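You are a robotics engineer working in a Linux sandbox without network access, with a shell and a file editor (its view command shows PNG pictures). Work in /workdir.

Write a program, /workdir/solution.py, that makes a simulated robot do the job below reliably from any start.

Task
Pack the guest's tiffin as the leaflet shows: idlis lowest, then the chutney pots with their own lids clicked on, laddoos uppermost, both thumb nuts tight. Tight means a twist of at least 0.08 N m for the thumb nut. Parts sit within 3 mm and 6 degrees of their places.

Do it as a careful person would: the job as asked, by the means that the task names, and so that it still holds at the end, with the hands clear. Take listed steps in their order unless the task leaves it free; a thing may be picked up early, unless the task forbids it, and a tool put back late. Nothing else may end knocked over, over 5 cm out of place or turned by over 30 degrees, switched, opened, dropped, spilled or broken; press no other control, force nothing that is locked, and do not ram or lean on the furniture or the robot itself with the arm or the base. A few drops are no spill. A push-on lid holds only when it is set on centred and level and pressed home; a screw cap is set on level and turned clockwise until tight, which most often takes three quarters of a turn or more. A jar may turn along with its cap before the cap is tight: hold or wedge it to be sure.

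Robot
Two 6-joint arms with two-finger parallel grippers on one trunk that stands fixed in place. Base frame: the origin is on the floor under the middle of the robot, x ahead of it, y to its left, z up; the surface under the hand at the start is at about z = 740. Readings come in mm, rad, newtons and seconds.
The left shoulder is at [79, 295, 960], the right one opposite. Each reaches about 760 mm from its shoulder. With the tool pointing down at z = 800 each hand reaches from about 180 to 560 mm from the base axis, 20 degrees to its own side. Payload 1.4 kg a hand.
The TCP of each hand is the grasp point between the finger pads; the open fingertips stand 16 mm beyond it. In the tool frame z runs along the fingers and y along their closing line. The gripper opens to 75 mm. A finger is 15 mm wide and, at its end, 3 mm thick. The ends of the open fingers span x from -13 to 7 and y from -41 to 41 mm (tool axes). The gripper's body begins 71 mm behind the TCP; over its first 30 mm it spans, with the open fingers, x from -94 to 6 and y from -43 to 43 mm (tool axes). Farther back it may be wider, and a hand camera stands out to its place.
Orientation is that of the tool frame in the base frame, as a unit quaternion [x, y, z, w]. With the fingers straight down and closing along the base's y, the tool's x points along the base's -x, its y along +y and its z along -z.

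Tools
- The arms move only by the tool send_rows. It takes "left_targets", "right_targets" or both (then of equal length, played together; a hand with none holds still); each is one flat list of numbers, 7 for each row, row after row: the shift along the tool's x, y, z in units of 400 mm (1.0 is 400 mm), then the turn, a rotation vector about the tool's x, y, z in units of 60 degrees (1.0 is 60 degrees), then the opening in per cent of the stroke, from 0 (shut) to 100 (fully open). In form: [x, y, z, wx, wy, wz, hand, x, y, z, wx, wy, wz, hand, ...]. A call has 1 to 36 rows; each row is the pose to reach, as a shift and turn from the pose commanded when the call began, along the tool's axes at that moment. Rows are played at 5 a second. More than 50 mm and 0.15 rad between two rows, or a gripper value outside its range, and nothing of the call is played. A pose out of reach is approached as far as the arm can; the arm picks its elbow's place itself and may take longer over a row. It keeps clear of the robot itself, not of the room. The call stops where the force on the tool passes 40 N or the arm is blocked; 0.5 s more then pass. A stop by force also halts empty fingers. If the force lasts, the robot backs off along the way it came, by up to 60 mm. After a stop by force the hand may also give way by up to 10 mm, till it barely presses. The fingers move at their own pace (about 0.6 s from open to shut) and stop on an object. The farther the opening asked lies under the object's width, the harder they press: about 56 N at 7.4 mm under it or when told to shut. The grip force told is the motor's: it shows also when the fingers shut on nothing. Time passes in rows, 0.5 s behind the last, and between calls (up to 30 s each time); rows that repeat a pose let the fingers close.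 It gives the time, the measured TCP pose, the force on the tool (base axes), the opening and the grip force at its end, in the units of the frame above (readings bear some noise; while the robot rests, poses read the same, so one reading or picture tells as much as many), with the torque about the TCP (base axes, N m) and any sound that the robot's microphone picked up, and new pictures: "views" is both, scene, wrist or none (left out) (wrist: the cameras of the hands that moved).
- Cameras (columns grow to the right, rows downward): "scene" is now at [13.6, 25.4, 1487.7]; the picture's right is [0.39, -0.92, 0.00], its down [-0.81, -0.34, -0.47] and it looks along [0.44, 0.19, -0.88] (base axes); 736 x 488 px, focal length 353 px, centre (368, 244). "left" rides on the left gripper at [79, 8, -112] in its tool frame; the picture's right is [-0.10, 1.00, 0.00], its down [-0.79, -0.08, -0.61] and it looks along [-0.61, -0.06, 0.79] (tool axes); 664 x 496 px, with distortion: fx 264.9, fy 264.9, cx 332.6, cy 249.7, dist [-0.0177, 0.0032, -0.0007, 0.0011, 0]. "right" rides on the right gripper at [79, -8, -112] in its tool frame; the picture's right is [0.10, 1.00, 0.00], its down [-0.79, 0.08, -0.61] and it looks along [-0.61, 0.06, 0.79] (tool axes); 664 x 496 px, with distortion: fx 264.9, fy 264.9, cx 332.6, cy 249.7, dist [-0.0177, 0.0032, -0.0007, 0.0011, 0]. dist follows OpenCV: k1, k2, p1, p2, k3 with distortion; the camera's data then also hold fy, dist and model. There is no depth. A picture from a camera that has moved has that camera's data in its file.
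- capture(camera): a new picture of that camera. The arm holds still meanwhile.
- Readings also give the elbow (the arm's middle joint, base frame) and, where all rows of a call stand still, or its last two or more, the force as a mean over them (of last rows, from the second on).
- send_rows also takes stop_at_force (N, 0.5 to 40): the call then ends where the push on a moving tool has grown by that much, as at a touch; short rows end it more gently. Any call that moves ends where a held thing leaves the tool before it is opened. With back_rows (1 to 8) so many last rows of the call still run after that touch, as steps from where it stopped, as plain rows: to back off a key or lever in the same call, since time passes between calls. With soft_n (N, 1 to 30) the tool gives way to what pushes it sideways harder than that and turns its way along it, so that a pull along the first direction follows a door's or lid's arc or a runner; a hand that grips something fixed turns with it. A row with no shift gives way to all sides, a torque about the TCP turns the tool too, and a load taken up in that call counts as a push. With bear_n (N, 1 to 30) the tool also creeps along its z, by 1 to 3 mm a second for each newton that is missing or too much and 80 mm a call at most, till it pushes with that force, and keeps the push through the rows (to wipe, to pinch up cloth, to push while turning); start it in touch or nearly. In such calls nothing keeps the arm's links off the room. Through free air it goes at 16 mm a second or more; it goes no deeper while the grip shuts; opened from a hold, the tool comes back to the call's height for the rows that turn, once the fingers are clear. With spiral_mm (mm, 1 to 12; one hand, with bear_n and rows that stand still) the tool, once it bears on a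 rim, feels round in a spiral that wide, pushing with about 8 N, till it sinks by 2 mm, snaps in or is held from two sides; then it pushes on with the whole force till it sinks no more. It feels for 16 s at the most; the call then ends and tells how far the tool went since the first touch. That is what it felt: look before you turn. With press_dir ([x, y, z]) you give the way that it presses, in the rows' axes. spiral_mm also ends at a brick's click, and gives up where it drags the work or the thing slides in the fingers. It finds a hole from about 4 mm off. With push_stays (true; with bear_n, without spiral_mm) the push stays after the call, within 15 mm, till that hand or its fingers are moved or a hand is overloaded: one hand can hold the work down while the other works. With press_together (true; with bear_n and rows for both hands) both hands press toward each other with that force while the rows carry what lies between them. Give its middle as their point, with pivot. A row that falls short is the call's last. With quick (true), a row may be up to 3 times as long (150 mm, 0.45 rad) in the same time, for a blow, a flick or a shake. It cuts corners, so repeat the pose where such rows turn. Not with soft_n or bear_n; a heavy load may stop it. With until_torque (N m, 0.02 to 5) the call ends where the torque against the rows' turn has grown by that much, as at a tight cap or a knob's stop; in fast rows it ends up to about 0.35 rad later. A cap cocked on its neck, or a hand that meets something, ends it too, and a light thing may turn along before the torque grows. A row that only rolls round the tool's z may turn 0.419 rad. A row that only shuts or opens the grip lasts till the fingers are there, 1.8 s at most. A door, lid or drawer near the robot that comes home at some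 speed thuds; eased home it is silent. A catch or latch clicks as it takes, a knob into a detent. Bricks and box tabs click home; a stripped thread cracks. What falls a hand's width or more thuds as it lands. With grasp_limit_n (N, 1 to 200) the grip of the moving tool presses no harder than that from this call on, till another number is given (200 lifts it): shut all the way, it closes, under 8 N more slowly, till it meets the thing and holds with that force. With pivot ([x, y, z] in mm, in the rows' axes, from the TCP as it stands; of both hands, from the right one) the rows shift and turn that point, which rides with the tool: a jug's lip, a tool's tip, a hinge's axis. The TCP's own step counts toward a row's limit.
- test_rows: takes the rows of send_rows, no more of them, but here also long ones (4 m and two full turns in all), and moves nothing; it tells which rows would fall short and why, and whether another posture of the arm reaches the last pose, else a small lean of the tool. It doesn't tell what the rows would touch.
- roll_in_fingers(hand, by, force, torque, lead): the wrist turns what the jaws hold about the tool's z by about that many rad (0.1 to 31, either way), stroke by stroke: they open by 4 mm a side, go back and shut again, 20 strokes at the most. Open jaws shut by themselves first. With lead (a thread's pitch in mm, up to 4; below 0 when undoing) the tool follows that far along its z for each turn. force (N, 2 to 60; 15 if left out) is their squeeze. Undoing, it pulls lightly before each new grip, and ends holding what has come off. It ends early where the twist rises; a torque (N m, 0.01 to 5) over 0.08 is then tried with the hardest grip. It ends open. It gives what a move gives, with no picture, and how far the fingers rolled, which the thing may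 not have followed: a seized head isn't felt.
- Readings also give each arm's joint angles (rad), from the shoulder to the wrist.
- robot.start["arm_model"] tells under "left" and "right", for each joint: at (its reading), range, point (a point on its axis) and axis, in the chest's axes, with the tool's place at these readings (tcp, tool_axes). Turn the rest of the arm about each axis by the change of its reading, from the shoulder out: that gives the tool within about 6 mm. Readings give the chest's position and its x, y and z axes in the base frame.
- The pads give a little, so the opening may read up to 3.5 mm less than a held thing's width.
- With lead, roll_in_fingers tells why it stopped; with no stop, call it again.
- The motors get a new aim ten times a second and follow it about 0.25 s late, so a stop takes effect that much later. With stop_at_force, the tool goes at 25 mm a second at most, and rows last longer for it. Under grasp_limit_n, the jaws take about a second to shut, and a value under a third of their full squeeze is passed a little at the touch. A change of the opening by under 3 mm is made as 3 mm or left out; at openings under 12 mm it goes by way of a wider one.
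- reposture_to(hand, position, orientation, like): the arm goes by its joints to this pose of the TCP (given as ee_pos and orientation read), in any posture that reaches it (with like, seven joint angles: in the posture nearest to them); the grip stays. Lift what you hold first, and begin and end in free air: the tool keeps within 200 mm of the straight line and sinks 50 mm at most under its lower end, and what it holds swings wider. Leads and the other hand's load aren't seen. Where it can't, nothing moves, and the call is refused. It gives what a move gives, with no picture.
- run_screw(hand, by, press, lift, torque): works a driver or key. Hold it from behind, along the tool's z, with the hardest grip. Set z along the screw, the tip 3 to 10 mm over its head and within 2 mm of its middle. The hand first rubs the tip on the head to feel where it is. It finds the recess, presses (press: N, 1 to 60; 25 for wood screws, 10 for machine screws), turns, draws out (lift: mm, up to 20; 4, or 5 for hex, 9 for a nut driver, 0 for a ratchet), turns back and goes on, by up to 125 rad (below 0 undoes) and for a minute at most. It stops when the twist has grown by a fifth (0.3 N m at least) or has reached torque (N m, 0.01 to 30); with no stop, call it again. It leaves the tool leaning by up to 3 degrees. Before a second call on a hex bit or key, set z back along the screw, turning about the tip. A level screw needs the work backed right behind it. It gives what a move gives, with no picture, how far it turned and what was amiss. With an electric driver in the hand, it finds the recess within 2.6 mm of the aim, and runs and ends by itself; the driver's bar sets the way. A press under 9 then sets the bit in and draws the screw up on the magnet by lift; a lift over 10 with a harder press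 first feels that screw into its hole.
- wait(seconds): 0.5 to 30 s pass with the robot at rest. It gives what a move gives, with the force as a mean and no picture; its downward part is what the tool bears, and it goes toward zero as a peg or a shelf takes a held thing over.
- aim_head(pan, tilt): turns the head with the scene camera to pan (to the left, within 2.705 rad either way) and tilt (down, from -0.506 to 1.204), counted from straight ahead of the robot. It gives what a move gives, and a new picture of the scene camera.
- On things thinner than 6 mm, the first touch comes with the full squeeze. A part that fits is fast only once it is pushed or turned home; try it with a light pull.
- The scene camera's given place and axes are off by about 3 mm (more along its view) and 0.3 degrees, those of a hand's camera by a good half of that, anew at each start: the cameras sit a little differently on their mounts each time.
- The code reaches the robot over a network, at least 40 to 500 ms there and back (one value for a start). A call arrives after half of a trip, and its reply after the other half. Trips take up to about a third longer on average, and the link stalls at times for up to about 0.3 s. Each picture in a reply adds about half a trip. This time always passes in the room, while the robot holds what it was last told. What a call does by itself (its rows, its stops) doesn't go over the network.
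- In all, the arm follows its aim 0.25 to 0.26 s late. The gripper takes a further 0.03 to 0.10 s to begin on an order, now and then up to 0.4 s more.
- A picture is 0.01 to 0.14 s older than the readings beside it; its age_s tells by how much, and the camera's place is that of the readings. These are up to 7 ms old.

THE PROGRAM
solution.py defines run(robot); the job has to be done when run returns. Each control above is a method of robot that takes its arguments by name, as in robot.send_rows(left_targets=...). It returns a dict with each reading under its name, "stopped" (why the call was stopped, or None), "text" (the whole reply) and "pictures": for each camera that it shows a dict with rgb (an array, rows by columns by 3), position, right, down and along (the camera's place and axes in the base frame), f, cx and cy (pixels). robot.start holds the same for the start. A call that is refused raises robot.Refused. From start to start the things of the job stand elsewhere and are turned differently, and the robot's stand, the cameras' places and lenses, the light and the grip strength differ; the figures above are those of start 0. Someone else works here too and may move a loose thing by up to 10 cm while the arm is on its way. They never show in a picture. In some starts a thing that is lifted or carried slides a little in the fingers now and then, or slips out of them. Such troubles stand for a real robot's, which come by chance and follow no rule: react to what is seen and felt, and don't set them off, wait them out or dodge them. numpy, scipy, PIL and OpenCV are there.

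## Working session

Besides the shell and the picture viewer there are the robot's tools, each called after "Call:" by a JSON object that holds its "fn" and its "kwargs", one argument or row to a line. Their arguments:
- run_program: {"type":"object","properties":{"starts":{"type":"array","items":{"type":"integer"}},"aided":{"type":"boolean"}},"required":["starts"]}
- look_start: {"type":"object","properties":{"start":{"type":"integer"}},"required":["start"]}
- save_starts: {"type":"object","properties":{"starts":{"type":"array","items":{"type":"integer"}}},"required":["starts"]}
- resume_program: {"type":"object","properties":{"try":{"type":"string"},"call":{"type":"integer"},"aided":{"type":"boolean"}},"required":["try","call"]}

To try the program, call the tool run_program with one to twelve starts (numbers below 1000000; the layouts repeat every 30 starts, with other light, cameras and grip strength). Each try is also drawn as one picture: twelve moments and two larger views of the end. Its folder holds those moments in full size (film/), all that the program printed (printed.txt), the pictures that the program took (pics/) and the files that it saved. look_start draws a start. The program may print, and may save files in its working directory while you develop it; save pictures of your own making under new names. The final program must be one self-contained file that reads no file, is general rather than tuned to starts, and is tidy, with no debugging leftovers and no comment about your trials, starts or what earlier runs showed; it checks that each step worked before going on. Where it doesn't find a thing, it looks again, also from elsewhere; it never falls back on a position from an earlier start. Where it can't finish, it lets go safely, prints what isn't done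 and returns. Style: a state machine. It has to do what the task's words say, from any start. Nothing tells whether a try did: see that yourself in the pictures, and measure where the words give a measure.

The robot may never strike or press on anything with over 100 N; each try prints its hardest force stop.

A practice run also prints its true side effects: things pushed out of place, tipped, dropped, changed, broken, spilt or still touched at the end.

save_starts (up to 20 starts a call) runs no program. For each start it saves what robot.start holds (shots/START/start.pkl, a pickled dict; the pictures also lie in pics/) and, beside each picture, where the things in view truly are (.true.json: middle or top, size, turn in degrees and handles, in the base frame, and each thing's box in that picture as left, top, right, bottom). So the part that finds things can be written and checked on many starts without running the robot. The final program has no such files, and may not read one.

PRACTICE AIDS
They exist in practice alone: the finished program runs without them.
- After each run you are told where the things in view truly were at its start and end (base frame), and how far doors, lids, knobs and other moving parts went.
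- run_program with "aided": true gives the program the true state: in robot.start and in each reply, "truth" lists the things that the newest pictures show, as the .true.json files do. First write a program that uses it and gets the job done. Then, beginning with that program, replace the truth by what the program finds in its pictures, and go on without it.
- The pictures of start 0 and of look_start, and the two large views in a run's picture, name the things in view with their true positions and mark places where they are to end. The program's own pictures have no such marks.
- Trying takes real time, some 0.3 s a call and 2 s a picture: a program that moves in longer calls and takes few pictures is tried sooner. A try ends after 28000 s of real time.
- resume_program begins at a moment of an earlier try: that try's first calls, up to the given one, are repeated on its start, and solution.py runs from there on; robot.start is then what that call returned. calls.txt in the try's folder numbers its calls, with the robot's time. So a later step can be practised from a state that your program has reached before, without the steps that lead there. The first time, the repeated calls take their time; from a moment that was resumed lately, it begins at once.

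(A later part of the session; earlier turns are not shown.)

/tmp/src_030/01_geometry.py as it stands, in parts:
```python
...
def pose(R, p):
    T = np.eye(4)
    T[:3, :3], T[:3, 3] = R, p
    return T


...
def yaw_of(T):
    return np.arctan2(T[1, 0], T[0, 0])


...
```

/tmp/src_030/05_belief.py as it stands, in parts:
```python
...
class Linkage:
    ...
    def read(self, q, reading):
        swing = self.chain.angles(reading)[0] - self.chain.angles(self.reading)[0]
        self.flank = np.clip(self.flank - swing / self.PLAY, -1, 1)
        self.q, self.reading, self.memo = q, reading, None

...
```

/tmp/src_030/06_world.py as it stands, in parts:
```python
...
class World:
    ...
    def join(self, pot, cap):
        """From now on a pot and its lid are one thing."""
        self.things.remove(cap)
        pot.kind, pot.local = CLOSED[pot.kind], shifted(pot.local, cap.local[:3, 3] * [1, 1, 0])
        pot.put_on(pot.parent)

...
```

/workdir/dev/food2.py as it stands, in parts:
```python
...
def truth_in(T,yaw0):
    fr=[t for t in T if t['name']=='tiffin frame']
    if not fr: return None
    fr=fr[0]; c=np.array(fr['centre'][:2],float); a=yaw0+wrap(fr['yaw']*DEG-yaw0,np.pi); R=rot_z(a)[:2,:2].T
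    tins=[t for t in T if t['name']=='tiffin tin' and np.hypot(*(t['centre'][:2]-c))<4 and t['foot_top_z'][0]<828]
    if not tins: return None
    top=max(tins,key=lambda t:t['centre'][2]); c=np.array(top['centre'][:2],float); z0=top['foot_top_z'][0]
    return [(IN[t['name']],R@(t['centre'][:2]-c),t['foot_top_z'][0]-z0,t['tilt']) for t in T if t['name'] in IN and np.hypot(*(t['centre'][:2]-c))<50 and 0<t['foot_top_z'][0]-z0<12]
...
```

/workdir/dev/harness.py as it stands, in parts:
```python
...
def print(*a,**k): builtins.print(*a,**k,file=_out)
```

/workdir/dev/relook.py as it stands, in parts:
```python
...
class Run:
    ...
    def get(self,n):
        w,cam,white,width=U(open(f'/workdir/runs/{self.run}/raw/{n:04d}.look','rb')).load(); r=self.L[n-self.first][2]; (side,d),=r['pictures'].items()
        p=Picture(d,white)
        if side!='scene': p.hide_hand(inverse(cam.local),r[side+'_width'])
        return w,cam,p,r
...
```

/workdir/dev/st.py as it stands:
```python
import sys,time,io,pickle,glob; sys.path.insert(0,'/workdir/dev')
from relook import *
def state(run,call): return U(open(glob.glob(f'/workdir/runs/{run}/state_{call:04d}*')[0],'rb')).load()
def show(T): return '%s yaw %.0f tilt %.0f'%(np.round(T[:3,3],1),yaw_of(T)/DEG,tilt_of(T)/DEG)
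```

```bash
cd /workdir/dev; export OMP_NUM_THREADS=1; python3 food2.py i 030_start90 030_start91 030_start93 030_start98 030_start104 030_start105 030_start96 030_start97 030_start100 030_start101 030_start102 030_start109
```

```text
--- 030_start90
151 2: T(-2.4 +2.6 z4 t0) E(-1.8 +0.9)
209 2: T(+1.2 +2.3 z4 t0) E(-1.8 +0.9) | 3: T(+2.3 -0.6 z4 t0) E(+4.1 -0.6)
225 2: T(+1.2 +2.3 z4 t0) E(+3.2 +4.5) | 3: T(+2.4 +0.8 z4 t0) E(+4.6 -1.3)
269 2: T(-1.3 -1.7 z4 t0) E(-1.0 -0.5) | 3: T(+1.7 +0.7 z4 t0) E(+4.9 -1.6)
286 2: T(-1.3 -1.7 z4 t0) E(-3.5 -2.9) | 3: T(+1.7 +0.7 z4 t0) E(+4.5 -1.5)
329 2: T(-0.7 +0.2 z4 t0) E(-2.4 -1.2) | 3: T(+3.1 +0.6 z4 t1) E(+4.8 -1.6)
346 2: T(-0.7 +0.2 z4 t0) E(-2.2 -1.3) | 3: T(+1.1 +2.8 z4 t0) E(+4.4 +1.1)
--- 030_start91
189 2: T(-0.4 +2.0 z4 t0) E(-0.4 +1.2)
248 2: T(+2.4 +1.2 z4 t1) E(+2.7 +0.7) | 3: T(+1.6 -1.2 z4 t0) E(+1.1 -0.7)
268 2: T(+3.1 -0.0 z4 t0) E(+4.0 +1.1) | 3: T(+0.8 -1.9 z4 t0) E(+0.6 -0.6)
283 2: T(+2.2 +0.2 z4 t0) E(+2.8 -0.6) | 3: T(+0.8 -1.9 z4 t0) E(+0.8 -1.1)
317 2: T(-0.3 -1.1 z4 t0) E(+0.2 -1.0) | 3: T(+1.6 -1.2 z4 t0) E(+1.3 -0.6)
384 2: T(-0.3 -1.1 z4 t0) E(+0.5 -1.0) | 3: T(+1.6 -1.2 z4 t0) E(+1.0 -1.2) | 4: T(+1.2 -1.5 z4 t0) E(+2.5 +0.2)
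423 2: T(-0.3 -1.1 z4 t0) E(+0.5 -0.9) | 3: T(+1.6 -1.2 z4 t0) E(+1.1 -1.1) | 4: T(+0.9 -0.5 z4 t0) E(+2.8 +0.3)
460 2: T(-0.3 -1.1 z4 t0) E(+0.7 -1.3) | 3: T(+1.6 -1.2 z4 t0) E(+1.2 -1.2) | 4: T(-0.0 -0.7 z4 t0) E(+2.7 +0.6)
--- 030_start93
159 2: T(-0.7 +1.5 z4 t0) E(+0.0 +1.6)
216 2: T(+3.3 -2.7 z4 t1) E(+2.4 -1.2) | 3: T(+0.9 -1.4 z4 t0) E(+2.2 +0.2)
254 2: T(-1.3 -0.4 z4 t0) E(-1.7 -0.8) | 3: T(+2.3 +0.0 z4 t0) E(+2.8 +0.1)
294 2: T(-2.7 -2.1 z4 t0) E(-1.7 -2.1) | 3: T(-1.3 +0.7 z4 t0) E(-1.6 +0.0)
308 2: T(-2.0 -3.3 z4 t0) E(-1.3 -2.3) | 3: T(-1.3 -0.7 z4 t0) E(-1.4 -0.4)
343 2: T(-2.0 -3.3 z4 t0) E(-1.6 -3.6) | 3: T(-1.3 -0.7 z4 t0) E(-1.0 -0.6) | 4: T(-0.3 +0.7 z4 t0) E(-0.1 +0.3)
386 2: T(+0.5 -0.1 z4 t0) E(+0.4 +0.4) | 3: T(-1.9 +0.3 z4 t0) E(-1.3 +0.8) | 4: T(-0.7 +0.2 z4 t0) E(-0.1 +0.3)
--- 030_start98
148 2: T(-0.8 +1.6 z4 t0) E(-0.9 +1.7)
211 2: T(+1.4 +1.5 z4 t0) E(+3.1 +2.4) | 3: T(+0.4 +0.2 z4 t0) E(-0.5 +0.9)
248 2: T(-2.2 +1.3 z4 t0) E(-1.2 +1.9) | 3: T(+2.2 +1.2 z4 t0) E(+0.6 +1.6)
288 2: T(-2.2 +1.3 z4 t0) E(-1.8 +0.8) | 3: T(+2.2 +1.2 z4 t0) E(+1.5 +1.2) | 4: T(+1.0 -1.0 z4 t0) E(+2.7 -0.7)
331 2: T(-2.2 +1.3 z4 t0) E(-1.8 +0.3) | 3: T(+2.2 +1.2 z4 t0) E(+1.7 +1.1) | 4: T(+2.0 +1.0 z4 t0) E(+3.1 +1.0)
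367 2: T(-2.2 +1.3 z4 t0) E(-1.9 +0.9) | 3: T(+2.2 +1.2 z4 t0) E(+1.6 +1.2) | 4: T(+0.0 -0.0 z4 t0) E(+2.2 +0.6)
--- 030_start104
145 2: T(+0.9 +0.0 z4 t0) E(-0.1 +0.7)
166 2: T(+0.9 +0.0 z4 t0) E(-0.1 +0.8)
203 2: T(+3.1 +0.5 z4 t0) E(+2.9 +0.4) | 3: T(-1.3 +0.7 z4 t0) E(-2.0 +1.3)
239 2: T(-0.7 +1.5 z4 t0) E(-0.6 +2.2) | 3: T(-0.5 +1.4 z4 t0) E(-1.6 +1.7)
253 2: T(-1.7 +1.8 z4 t0) E(-0.4 +2.4) | 3: T(-0.5 +1.4 z4 t0) E(-1.4 +1.9)
262 2: T(-1.7 +1.8 z4 t0) E(-0.5 +2.4) | 3: T(-0.5 +1.4 z4 t0) E(-1.3 +1.9)
304 2: T(-1.7 +1.8 z4 t0) E(-0.7 +1.0) | 3: T(-0.5 +1.4 z4 t0) E(-1.4 +1.9) | 4: T(+0.9 -0.0 z4 t0) E(+3.5 +0.6)
338 2: T(-1.7 +1.8 z4 t0) E(-0.7 +2.1) | 3: T(-0.5 +1.4 z4 t0) E(-1.1 +2.1) | 4: T(-0.0 -0.3 z4 t0) E(-2.0 -0.1)
--- 030_start105
164 2: T(-0.8 +1.6 z4 t0) E(-1.2 +1.4)
218 2: T(+3.7 +1.4 z4 t1) E(+2.9 +1.8) | 3: T(+0.6 -2.0 z4 t0) E(+0.5 +0.2)
257 2: T(-0.4 +0.3 z4 t0) E(-1.2 +0.7) | 3: T(+0.6 -2.0 z4 t0) E(-0.1 -0.5)
302 2: T(-0.4 +0.3 z4 t0) E(-1.0 -0.3) | 3: T(+0.6 -2.0 z4 t0) E(+0.3 -1.1) | 4: T(+1.0 -0.0 z4 t0) E(+3.5 +0.5)
340 2: T(-0.9 -0.6 z4 t0) E(-1.0 -0.2) | 3: T(+0.1 -1.1 z4 t0) E(+0.6 -1.2) | 4: T(-1.0 +1.0 z4 t0) E(+0.4 +0.6)
--- 030_start96
140 2: T(+0.4 -0.2 z4 t0) E(-0.4 -0.3)
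194 2: T(-0.4 +0.3 z4 t0) E(-0.2 -0.7) | 3: T(-0.1 +1.1 z4 t0) E(-0.3 +1.5)
236 2: T(-0.4 +0.3 z4 t0) E(+0.4 -0.6) | 3: T(-0.1 +1.1 z4 t0) E(-0.1 +1.1) | 4: T(+1.0 +1.0 z4 t0) E(+2.6 +2.0)
273 2: T(-0.4 +0.3 z4 t0) E(+0.4 -0.4) | 3: T(-0.1 +1.1 z4 t0) E(-0.0 +0.8) | 4: T(-0.0 +0.0 z4 t0) E(+1.5 +1.4)
--- 030_start97
197 2: T(-0.3 -0.2 z4 t0) E(+0.3 -0.2)
253 2: T(-0.3 -0.2 z4 t0) E(+0.4 -0.1) | 3: T(+0.2 -0.3 z4 t0) E(-0.5 -0.4)
312 2: T(-0.3 -0.2 z4 t0) E(+0.7 -0.8) | 3: T(+0.2 -0.3 z4 t0) E(-0.3 -1.2) | 4: T(+1.6 +1.7 z4 t0) E(+3.4 +3.1)
355 2: T(-0.3 -0.2 z4 t0) E(+0.5 -1.1) | 3: T(+0.9 -0.9 z4 t0) E(-0.2 -1.6) | 4: T(-1.0 -0.1 z4 t0) E(-1.7 +0.1)
--- 030_start100
161 2: T(-0.4 +2.9 z4 t0) E(-1.1 +1.9)
225 2: T(+1.9 +2.8 z4 t0) E(+2.0 +2.9) | 3: T(-0.8 -1.2 z4 t0) E(-0.9 -0.2)
263 2: T(-1.8 +0.7 z4 t0) E(-1.4 +0.6) | 3: T(+0.9 +0.3 z4 t0) E(+1.1 +0.2)
314 2: T(-1.8 +0.7 z4 t0) E(-1.2 +0.7) | 3: T(+0.9 +0.3 z4 t0) E(+1.1 +0.2) | 4: T(+1.0 -0.1 z4 t0) E(+0.8 +0.0)
--- 030_start101
168 2: T(-0.0 +0.3 z4 t0) E(-0.4 +1.5)
232 2: T(+2.9 -0.5 z4 t0) E(+3.4 +0.9) | 3: T(-0.5 +0.0 z4 t0) E(-0.9 +0.1)
270 2: T(-1.7 +1.8 z4 t0) E(-1.1 +1.1) | 3: T(+0.9 +0.0 z4 t0) E(+0.5 +0.2)
299 2: T(-1.7 +1.8 z4 t0) E(-1.1 -0.3) | 3: T(+0.9 +0.0 z4 t0) E(+0.5 +0.7) | 4: T(-1.3 +0.4 z4 t0) E(+0.9 +1.3)
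--- 030_start102
154 2: T(+1.2 +1.0 z4 t0) E(+1.1 +1.3)
206 2: T(+1.2 +1.0 z4 t0) E(+1.0 +0.5) | 3: T(+0.9 +0.0 z4 t0) E(-0.4 +0.9)
244 2: T(+1.2 +1.0 z4 t0) E(+1.1 -0.1) | 3: T(+0.9 +0.0 z4 t0) E(-0.0 +0.8) | 4: T(+0.7 +0.9 z4 t0) E(+2.9 +1.1)
281 2: T(+1.2 +1.0 z4 t0) E(+1.0 +0.1) | 3: T(+0.9 +0.0 z4 t0) E(+0.1 +0.9) | 4: T(-1.3 +0.4 z4 t0) E(+0.7 +0.9)
--- 030_start109
121 2: T(+0.1 +1.1 z4 t0) E(-0.8 +0.6)
174 2: T(+0.1 +1.1 z4 t0) E(-0.6 +1.8) | 3: T(-0.4 -0.3 z4 t0) E(-0.8 +0.2)
221 2: T(+0.1 +1.1 z4 t0) E(-0.5 +1.1) | 3: T(-0.4 -0.3 z4 t0) E(-0.6 -0.1) | 4: T(-1.0 -1.0 z4 t0) E(-0.6 -2.3)
251 2: T(+0.1 +1.1 z4 t0) E(-0.4 +0.9) | 3: T(-0.4 -0.3 z4 t0) E(-0.5 -0.2) | 4: T(-1.0 +0.0 z4 t0) E(+0.7 -0.4)
```

```bash
cd /workdir && awk '/== choose step 9/,0' runs/030_start93/out.txt | grep -v "fingers [0-9]" | cut -c1-170 | head -40; grep -B9 -A3 "get down to the red" runs/030_start96/out.txt | cut -c1-170;  grep -h "plan.*red pot lid" runs/030_start93/out.txt | cut -c1-90; for s in 97 98 100 102; do grep -B4 "no clear way" runs/030_start$s/out.txt | cut -c1-150; done
```

```text
#538 == choose step 9 red pot lid
   plan right red pot lid [219.9 -43.4 740.2] yaw -0.3 tilt 0.1 pitch 0 to [ 415. -330.  740.] yaw 0.0 tilt 0.0 1.1s
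#538 == fetch step 9 red pot lid
  #542 look 4 red pot lid 0.88/1.00 [222.9 -42.5 740.2] yaw -0.3 tilt 0.1
   #543 right hand out of reach, approached as far as the arm can: row 2 (row 2: the arm would meet the robot's body; short by 8.0 mm and 0.0 rad)
  #544 look 4 red pot lid 0.83/1.00 [222.8 -42.4 740.2] yaw -0.3 tilt 0.1
   #545 right hand out of reach, approached as far as the arm can: row 2 (row 2: the arm would meet the robot's body; short by 5.0 mm and 0.0 rad)
   #546 right hand out of reach, approached as far as the arm can: row 1 (row 1: the arm would meet the robot's body; short by 3.0 mm and 0.0 rad)
   #547 right hand out of reach, approached as far as the arm can: row 2 (row 2: the arm would meet the robot's body; short by 6.0 mm and 0.0 rad)
   #548 right hand out of reach, approached as far as the arm can: row 2 (row 2: the arm would meet the robot's body; short by 6.0 mm and 0.0 rad)
   #549 right hand out of reach, approached as far as the arm can: row 1 (row 1: the arm would meet the robot's body; short by 3.0 mm and 0.0 rad)
    settle 23.3 -> 23.3 (5)
   #550 right hand out of reach, approached as far as the arm can: row 1 (row 1: the arm would meet the robot's body; short by 4.0 mm and 0.0 rad)
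   #551 right hand out of reach, approached as far as the arm can: row 1 (row 1: the arm would meet the robot's body; short by 3.0 mm and 0.0 rad)
   #552 right hand out of reach, approached as far as the arm can: row 2 (row 2: the arm would meet the robot's body; short by 6.0 mm and 0.0 rad)
   #553 right hand out of reach, approached as far as the arm can: row 1 (row 1: the arm would meet the robot's body; short by 3.0 mm and 0.0 rad)
   #554 right hand out of reach, approached as far as the arm can: row 1 (row 1: the arm would meet the robot's body; short by 3.0 mm and 0.0 rad)
   #555 right hand out of reach, approached as far as the arm can: row 2 (row 2: the arm would meet the robot's body; short by 5.0 mm and 0.0 rad)
    settle 29.3 -> 29.3 (5)
Setback: the fingers do not get down to the red pot lid
#555 == recover step 9 red pot lid
  #558 look 5 red pot lid 0.88/1.00 [222.8 -42.4 740.2] yaw -0.2 tilt 0.1
  #560 look 11 red pot lid 1.00/1.00 [222.8 -42.6 740.2] yaw -0.1 tilt 0.1
#560 == choose step 9 red pot lid
   plan right red pot lid [222.8 -42.6 740.2] yaw -0.1 tilt 0.1 pitch 24 to [362.9  -6.7 810.6] yaw 71.2 tilt 0.1 0.5s
#560 == fetch step 9 red pot lid
  #563 look 2 red pot lid 0.98/1.00 [222.7 -42.7 740.2] yaw -0.2 tilt 0.1
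   #564 right hand out of reach, approached as far as the arm can: row 1 (row 1: the arm would meet the robot's body; short by 6.0 mm and 0.0 rad)
  #565 look 2 red pot lid 0.98/1.00 [222.7 -42.7 740.2] yaw -0.2 tilt 0.1
   #566 right hand out of reach, approached as far as the arm can: row 2 (row 2: the arm would meet the robot's body; short by 6.0 mm and 0.0 rad)
   #567 right hand out of reach, approached as far as the arm can: row 1 (row 1: the arm would meet the robot's body; short by 3.0 mm and 0.0 rad)
   #568 right hand out of reach, approached as far as the arm can: row 1 (row 1: the arm would meet the robot's body; short by 4.0 mm and 0.0 rad)
   #569 right hand out of reach, approached as far as the arm can: row 1 (row 1: the arm would meet the robot's body; short by 3.0 mm and 0.0 rad)
   #570 right hand out of reach, approached as far as the arm can: row 2 (row 2: the arm would meet the robot's body; short by 5.0 mm and 0.0 rad)
    settle 24.0 -> 23.4 (5)
   #571 right hand out of reach, approached as far as the arm can: row 1 (row 1: the arm would meet the robot's body; short by 4.0 mm and 0.0 rad)
   #572 right hand out of reach, approached as far as the arm can: row 2 (row 2: the arm would meet the robot's body; short by 3.0 mm and 0.0 rad)
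   #573 right hand out of reach, approached as far as the arm can: row 3 (row 3: the arm would meet the robot's body; short by 3.0 mm and 0.0 rad)
   #574 right hand out of reach, approached as far as the arm can: row 1 (row 1: the arm would meet the robot's body; short by 3.0 mm and 0.0 rad)
   #575 right hand out of reach, approached as far as the arm can: row 2 (row 2: the arm would meet the robot's body; short by 6.0 mm and 0.0 rad)
   RESULT green pot [-0.4 22.2  3.6] yaw 0.0 tilt 0.0 off [-0.4 -0.8 -0. ]
#445 == choose step 9 red pot lid
   plan right red pot lid [ 354.9 -240.2  739.9] yaw 0.1 tilt 0.1 pitch 24 to [343.8   0.4 810.3] yaw 89.8 tilt 0.2 1.0s
#445 == fetch step 9 red pot lid
    #446 fingers 54.0 -> 53.7  F 0.0
  #448 look 6 red pot lid 1.00/1.00 [ 354.9 -240.2  739.9] yaw 0.1 tilt 0.1
  #450 look 4 red pot lid 1.00/1.00 [ 354.9 -240.2  739.9] yaw 0.1 tilt 0.1
    settle 1.6 -> 1.6 (0)
    settle 3.3 -> 3.0 (3)
Setback: the fingers do not get down to the red pot lid
#454 == recover step 9 red pot lid
    #455 fingers 54.0 -> 53.7  F 0.1
  #457 look 5 red pot lid 1.00/1.00 [ 354.9 -240.2  739.9] yaw 0.1 tilt 0.1
   plan right red pot lid [219.9 -43.4 740.2] yaw -0.3 tilt 0.1 pitch 0 to [ 415. -330.  7
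   plan right red pot lid [222.8 -42.6 740.2] yaw -0.1 tilt 0.1 pitch 24 to [362.9  -6.7 8
   plan left red pot lid [222.6 -42.7 740.2] yaw -0.2 tilt 0.1 pitch 16 to [362.9  -6.7 81
   plan right red pot lid [222.6 -42.6 740.2] yaw -0.7 tilt 0.1 pitch 45 to [ 415. -330.  
   plan left red pot lid [223.  -44.3 740.2] yaw -0.3 tilt 0.1 pitch 39 to [362.7  -6.4 81
   plan right red pot lid [222.7 -43.8 740.2] yaw -1.7 tilt 0.1 pitch 0 to [362.7  -6.3 81
   plan left red pot lid [223.  -44.  740.2] yaw -1.5 tilt 0.1 pitch 16 to [362.6  -6.2 81
   plan left red pot lid [222.9 -44.  740.2] yaw -1.5 tilt 0.1 pitch 16 to [362.6  -6.1 81
    settle 1.0 -> 1.0 (0)
    #730 fingers 0.0 -> 20.9  F 49.7
  #733 look 1 lid 0.89/0.89 [625.5 564.6 743.1] yaw 79.1 tilt 0.9 | truth [622. 560. 756.] yaw -102 tilt 2 z [741.0, 771.0] inhand [-1.  -0.7 -1.1 -1.
#733 == set_aside step 15 lid
Setback: no clear way for the left hand
    settle 1.9 -> 0.3 (1)
    #849 fingers 0.0 -> 13.0  F 49.7
  #852 look 4 handle 1.00/0.54 [267.3 123.7 748. ] yaw 175.3 tilt 1.8 | truth [267. 123. 768.] yaw -5 tilt 2 z [746.0, 790.0] inhand [-0.5  0.4  0.1  
#852 == put_in step 16 handle
Setback: no clear way for the right hand
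#510 == choose step 9 red pot lid
   plan right red pot lid [316.4  87.  740.2] yaw -0.9 tilt 0.1 pitch 24 to [343.2 -59.1 810.6] yaw 88.2 tilt 0.1 1.6s
#510 == fetch step 9 red pot lid
    #511 fingers 54.0 -> 54.0  F 0.0
Setback: no clear way for the right hand
    settle 1.7 -> 1.4 (5)
    #668 fingers 0.0 -> 20.7  F 44.8
  #671 look 1 lid 0.86/0.89 [615.5 530.4 745.6] yaw 13.9 tilt 1.4 | truth [612. 528. 757.] yaw 16 tilt 2 z [742.0, 772.0] inhand [ 1.  -0.7  1.4 -0.3 
#671 == set_aside step 15 lid
Setback: no clear way for the left hand
```

```bash
cd /workdir/dev; export OMP_NUM_THREADS=1; python3 - <<'E'
from food2 import *
for run,a,b in (('030_start105',164,218),('030_start101',168,232),('030_start104',166,203),('030_start93',159,216)):
    L=log(run); print(run); job=state(run,b); fr=job.steps[0].thing; last=None
    txt=open(f'/workdir/runs/{run}/out.txt').read()
    for n in range(a,b+1):
        S=truth_in([dict(t,foot_top_z=[min(t['foot_top_z'][0],752),0]) if t['name']=='small idli' else t for t in L[n][2].get('truth',[])],yaw_of(fr.pose())) if L[n][2].get('pictures') else None
        if not S: continue
        Z=[t for t in L[n][2]['truth'] if t['name']=='small idli' and np.hypot(*(t['centre'][:2]-fr.pose()[:2,3]))<50]
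        line=' | '.join('(%+.0f %+.0f) z%.0f t%d'%(*d,z['centre'][2],tilt) for (_,d,_,tilt),z in zip(S,Z))
        side=list(L[n][2]['pictures'])[0]
        if line!=last and len(S)>1: print('  ',n,line,'w %.0f'%L[n][2][side+'_width'],'hand yaw %.0f pitch %.0f'%((lambda R:((np.degrees(np.arctan2(-R[1,0],-R[0,0])-yaw_of(fr.pose())))%360,np.degrees(np.arcsin(-R[2,0]))))(Rotation.from_quat(L[n][2][side+'_orientation']).as_matrix())))
        last=line
E
```

```text
030_start105
   200 (+24 -15) z933 t1 | (-21 -14) z759 t0 w 38 hand yaw 132 pitch 0
   202 (+21 -12) z857 t2 | (-21 -14) z759 t0 w 38 hand yaw 131 pitch -1
   204 (+21 -13) z810 t2 | (-21 -14) z759 t0 w 38 hand yaw 132 pitch -1
   206 (+21 -14) z773 t3 | (-21 -14) z759 t0 w 38 hand yaw 132 pitch -2
   208 (+22 -13) z770 t3 | (-21 -14) z759 t0 w 38 hand yaw 132 pitch -2
   213 (+22 -15) z759 t0 | (-25 -16) z759 t1 w 44 hand yaw 132 pitch -2
030_start101
   205 (+24 -15) z938 t1 | (-22 -13) z759 t0 w 39 hand yaw 133 pitch 1
   207 (+20 -11) z859 t1 | (-22 -13) z759 t0 w 39 hand yaw 132 pitch 1
   209 (+21 -11) z858 t2 | (-22 -13) z759 t0 w 39 hand yaw 132 pitch -0
   211 (+19 -13) z811 t2 | (-22 -13) z759 t0 w 39 hand yaw 132 pitch -0
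   213 (+20 -12) z809 t2 | (-22 -13) z759 t0 w 39 hand yaw 132 pitch -0
   215 (+21 -11) z771 t2 | (-22 -13) z759 t0 w 39 hand yaw 132 pitch -0
   219 (+21 -13) z771 t3 | (-22 -13) z759 t0 w 39 hand yaw 132 pitch -1
   226 (+22 -13) z759 t0 | (-25 -14) z759 t0 w 44 hand yaw 132 pitch -0
030_start104
   181 (+24 -14) z937 t1 | (-23 -13) z759 t0 w 39 hand yaw 133 pitch -1
   183 (+19 -13) z858 t2 | (-23 -13) z759 t0 w 39 hand yaw 132 pitch -2
   185 (+20 -11) z811 t1 | (-23 -13) z759 t0 w 39 hand yaw 132 pitch -2
   187 (+21 -12) z808 t2 | (-23 -13) z759 t0 w 39 hand yaw 132 pitch -3
   189 (+22 -11) z768 t3 | (-23 -13) z759 t0 w 39 hand yaw 132 pitch -3
   191 (+20 -12) z770 t3 | (-23 -13) z759 t0 w 39 hand yaw 132 pitch -3
   197 (+22 -12) z759 t0 | (-25 -15) z759 t0 w 44 hand yaw 132 pitch -3
030_start93
   192 (+25 -13) z933 t1 | (-21 -14) z759 t0 w 38 hand yaw 132 pitch 0
   194 (+20 -13) z859 t2 | (-21 -14) z759 t0 w 38 hand yaw 132 pitch -1
   196 (+19 -14) z811 t2 | (-21 -14) z759 t0 w 38 hand yaw 131 pitch -0
   198 (+21 -12) z809 t2 | (-21 -14) z759 t0 w 38 hand yaw 131 pitch -1
   200 (+21 -12) z771 t3 | (-21 -14) z759 t0 w 38 hand yaw 132 pitch -1
   210 (+23 -15) z759 t0 | (-27 -12) z759 t1 w 44 hand yaw 132 pitch -2
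```

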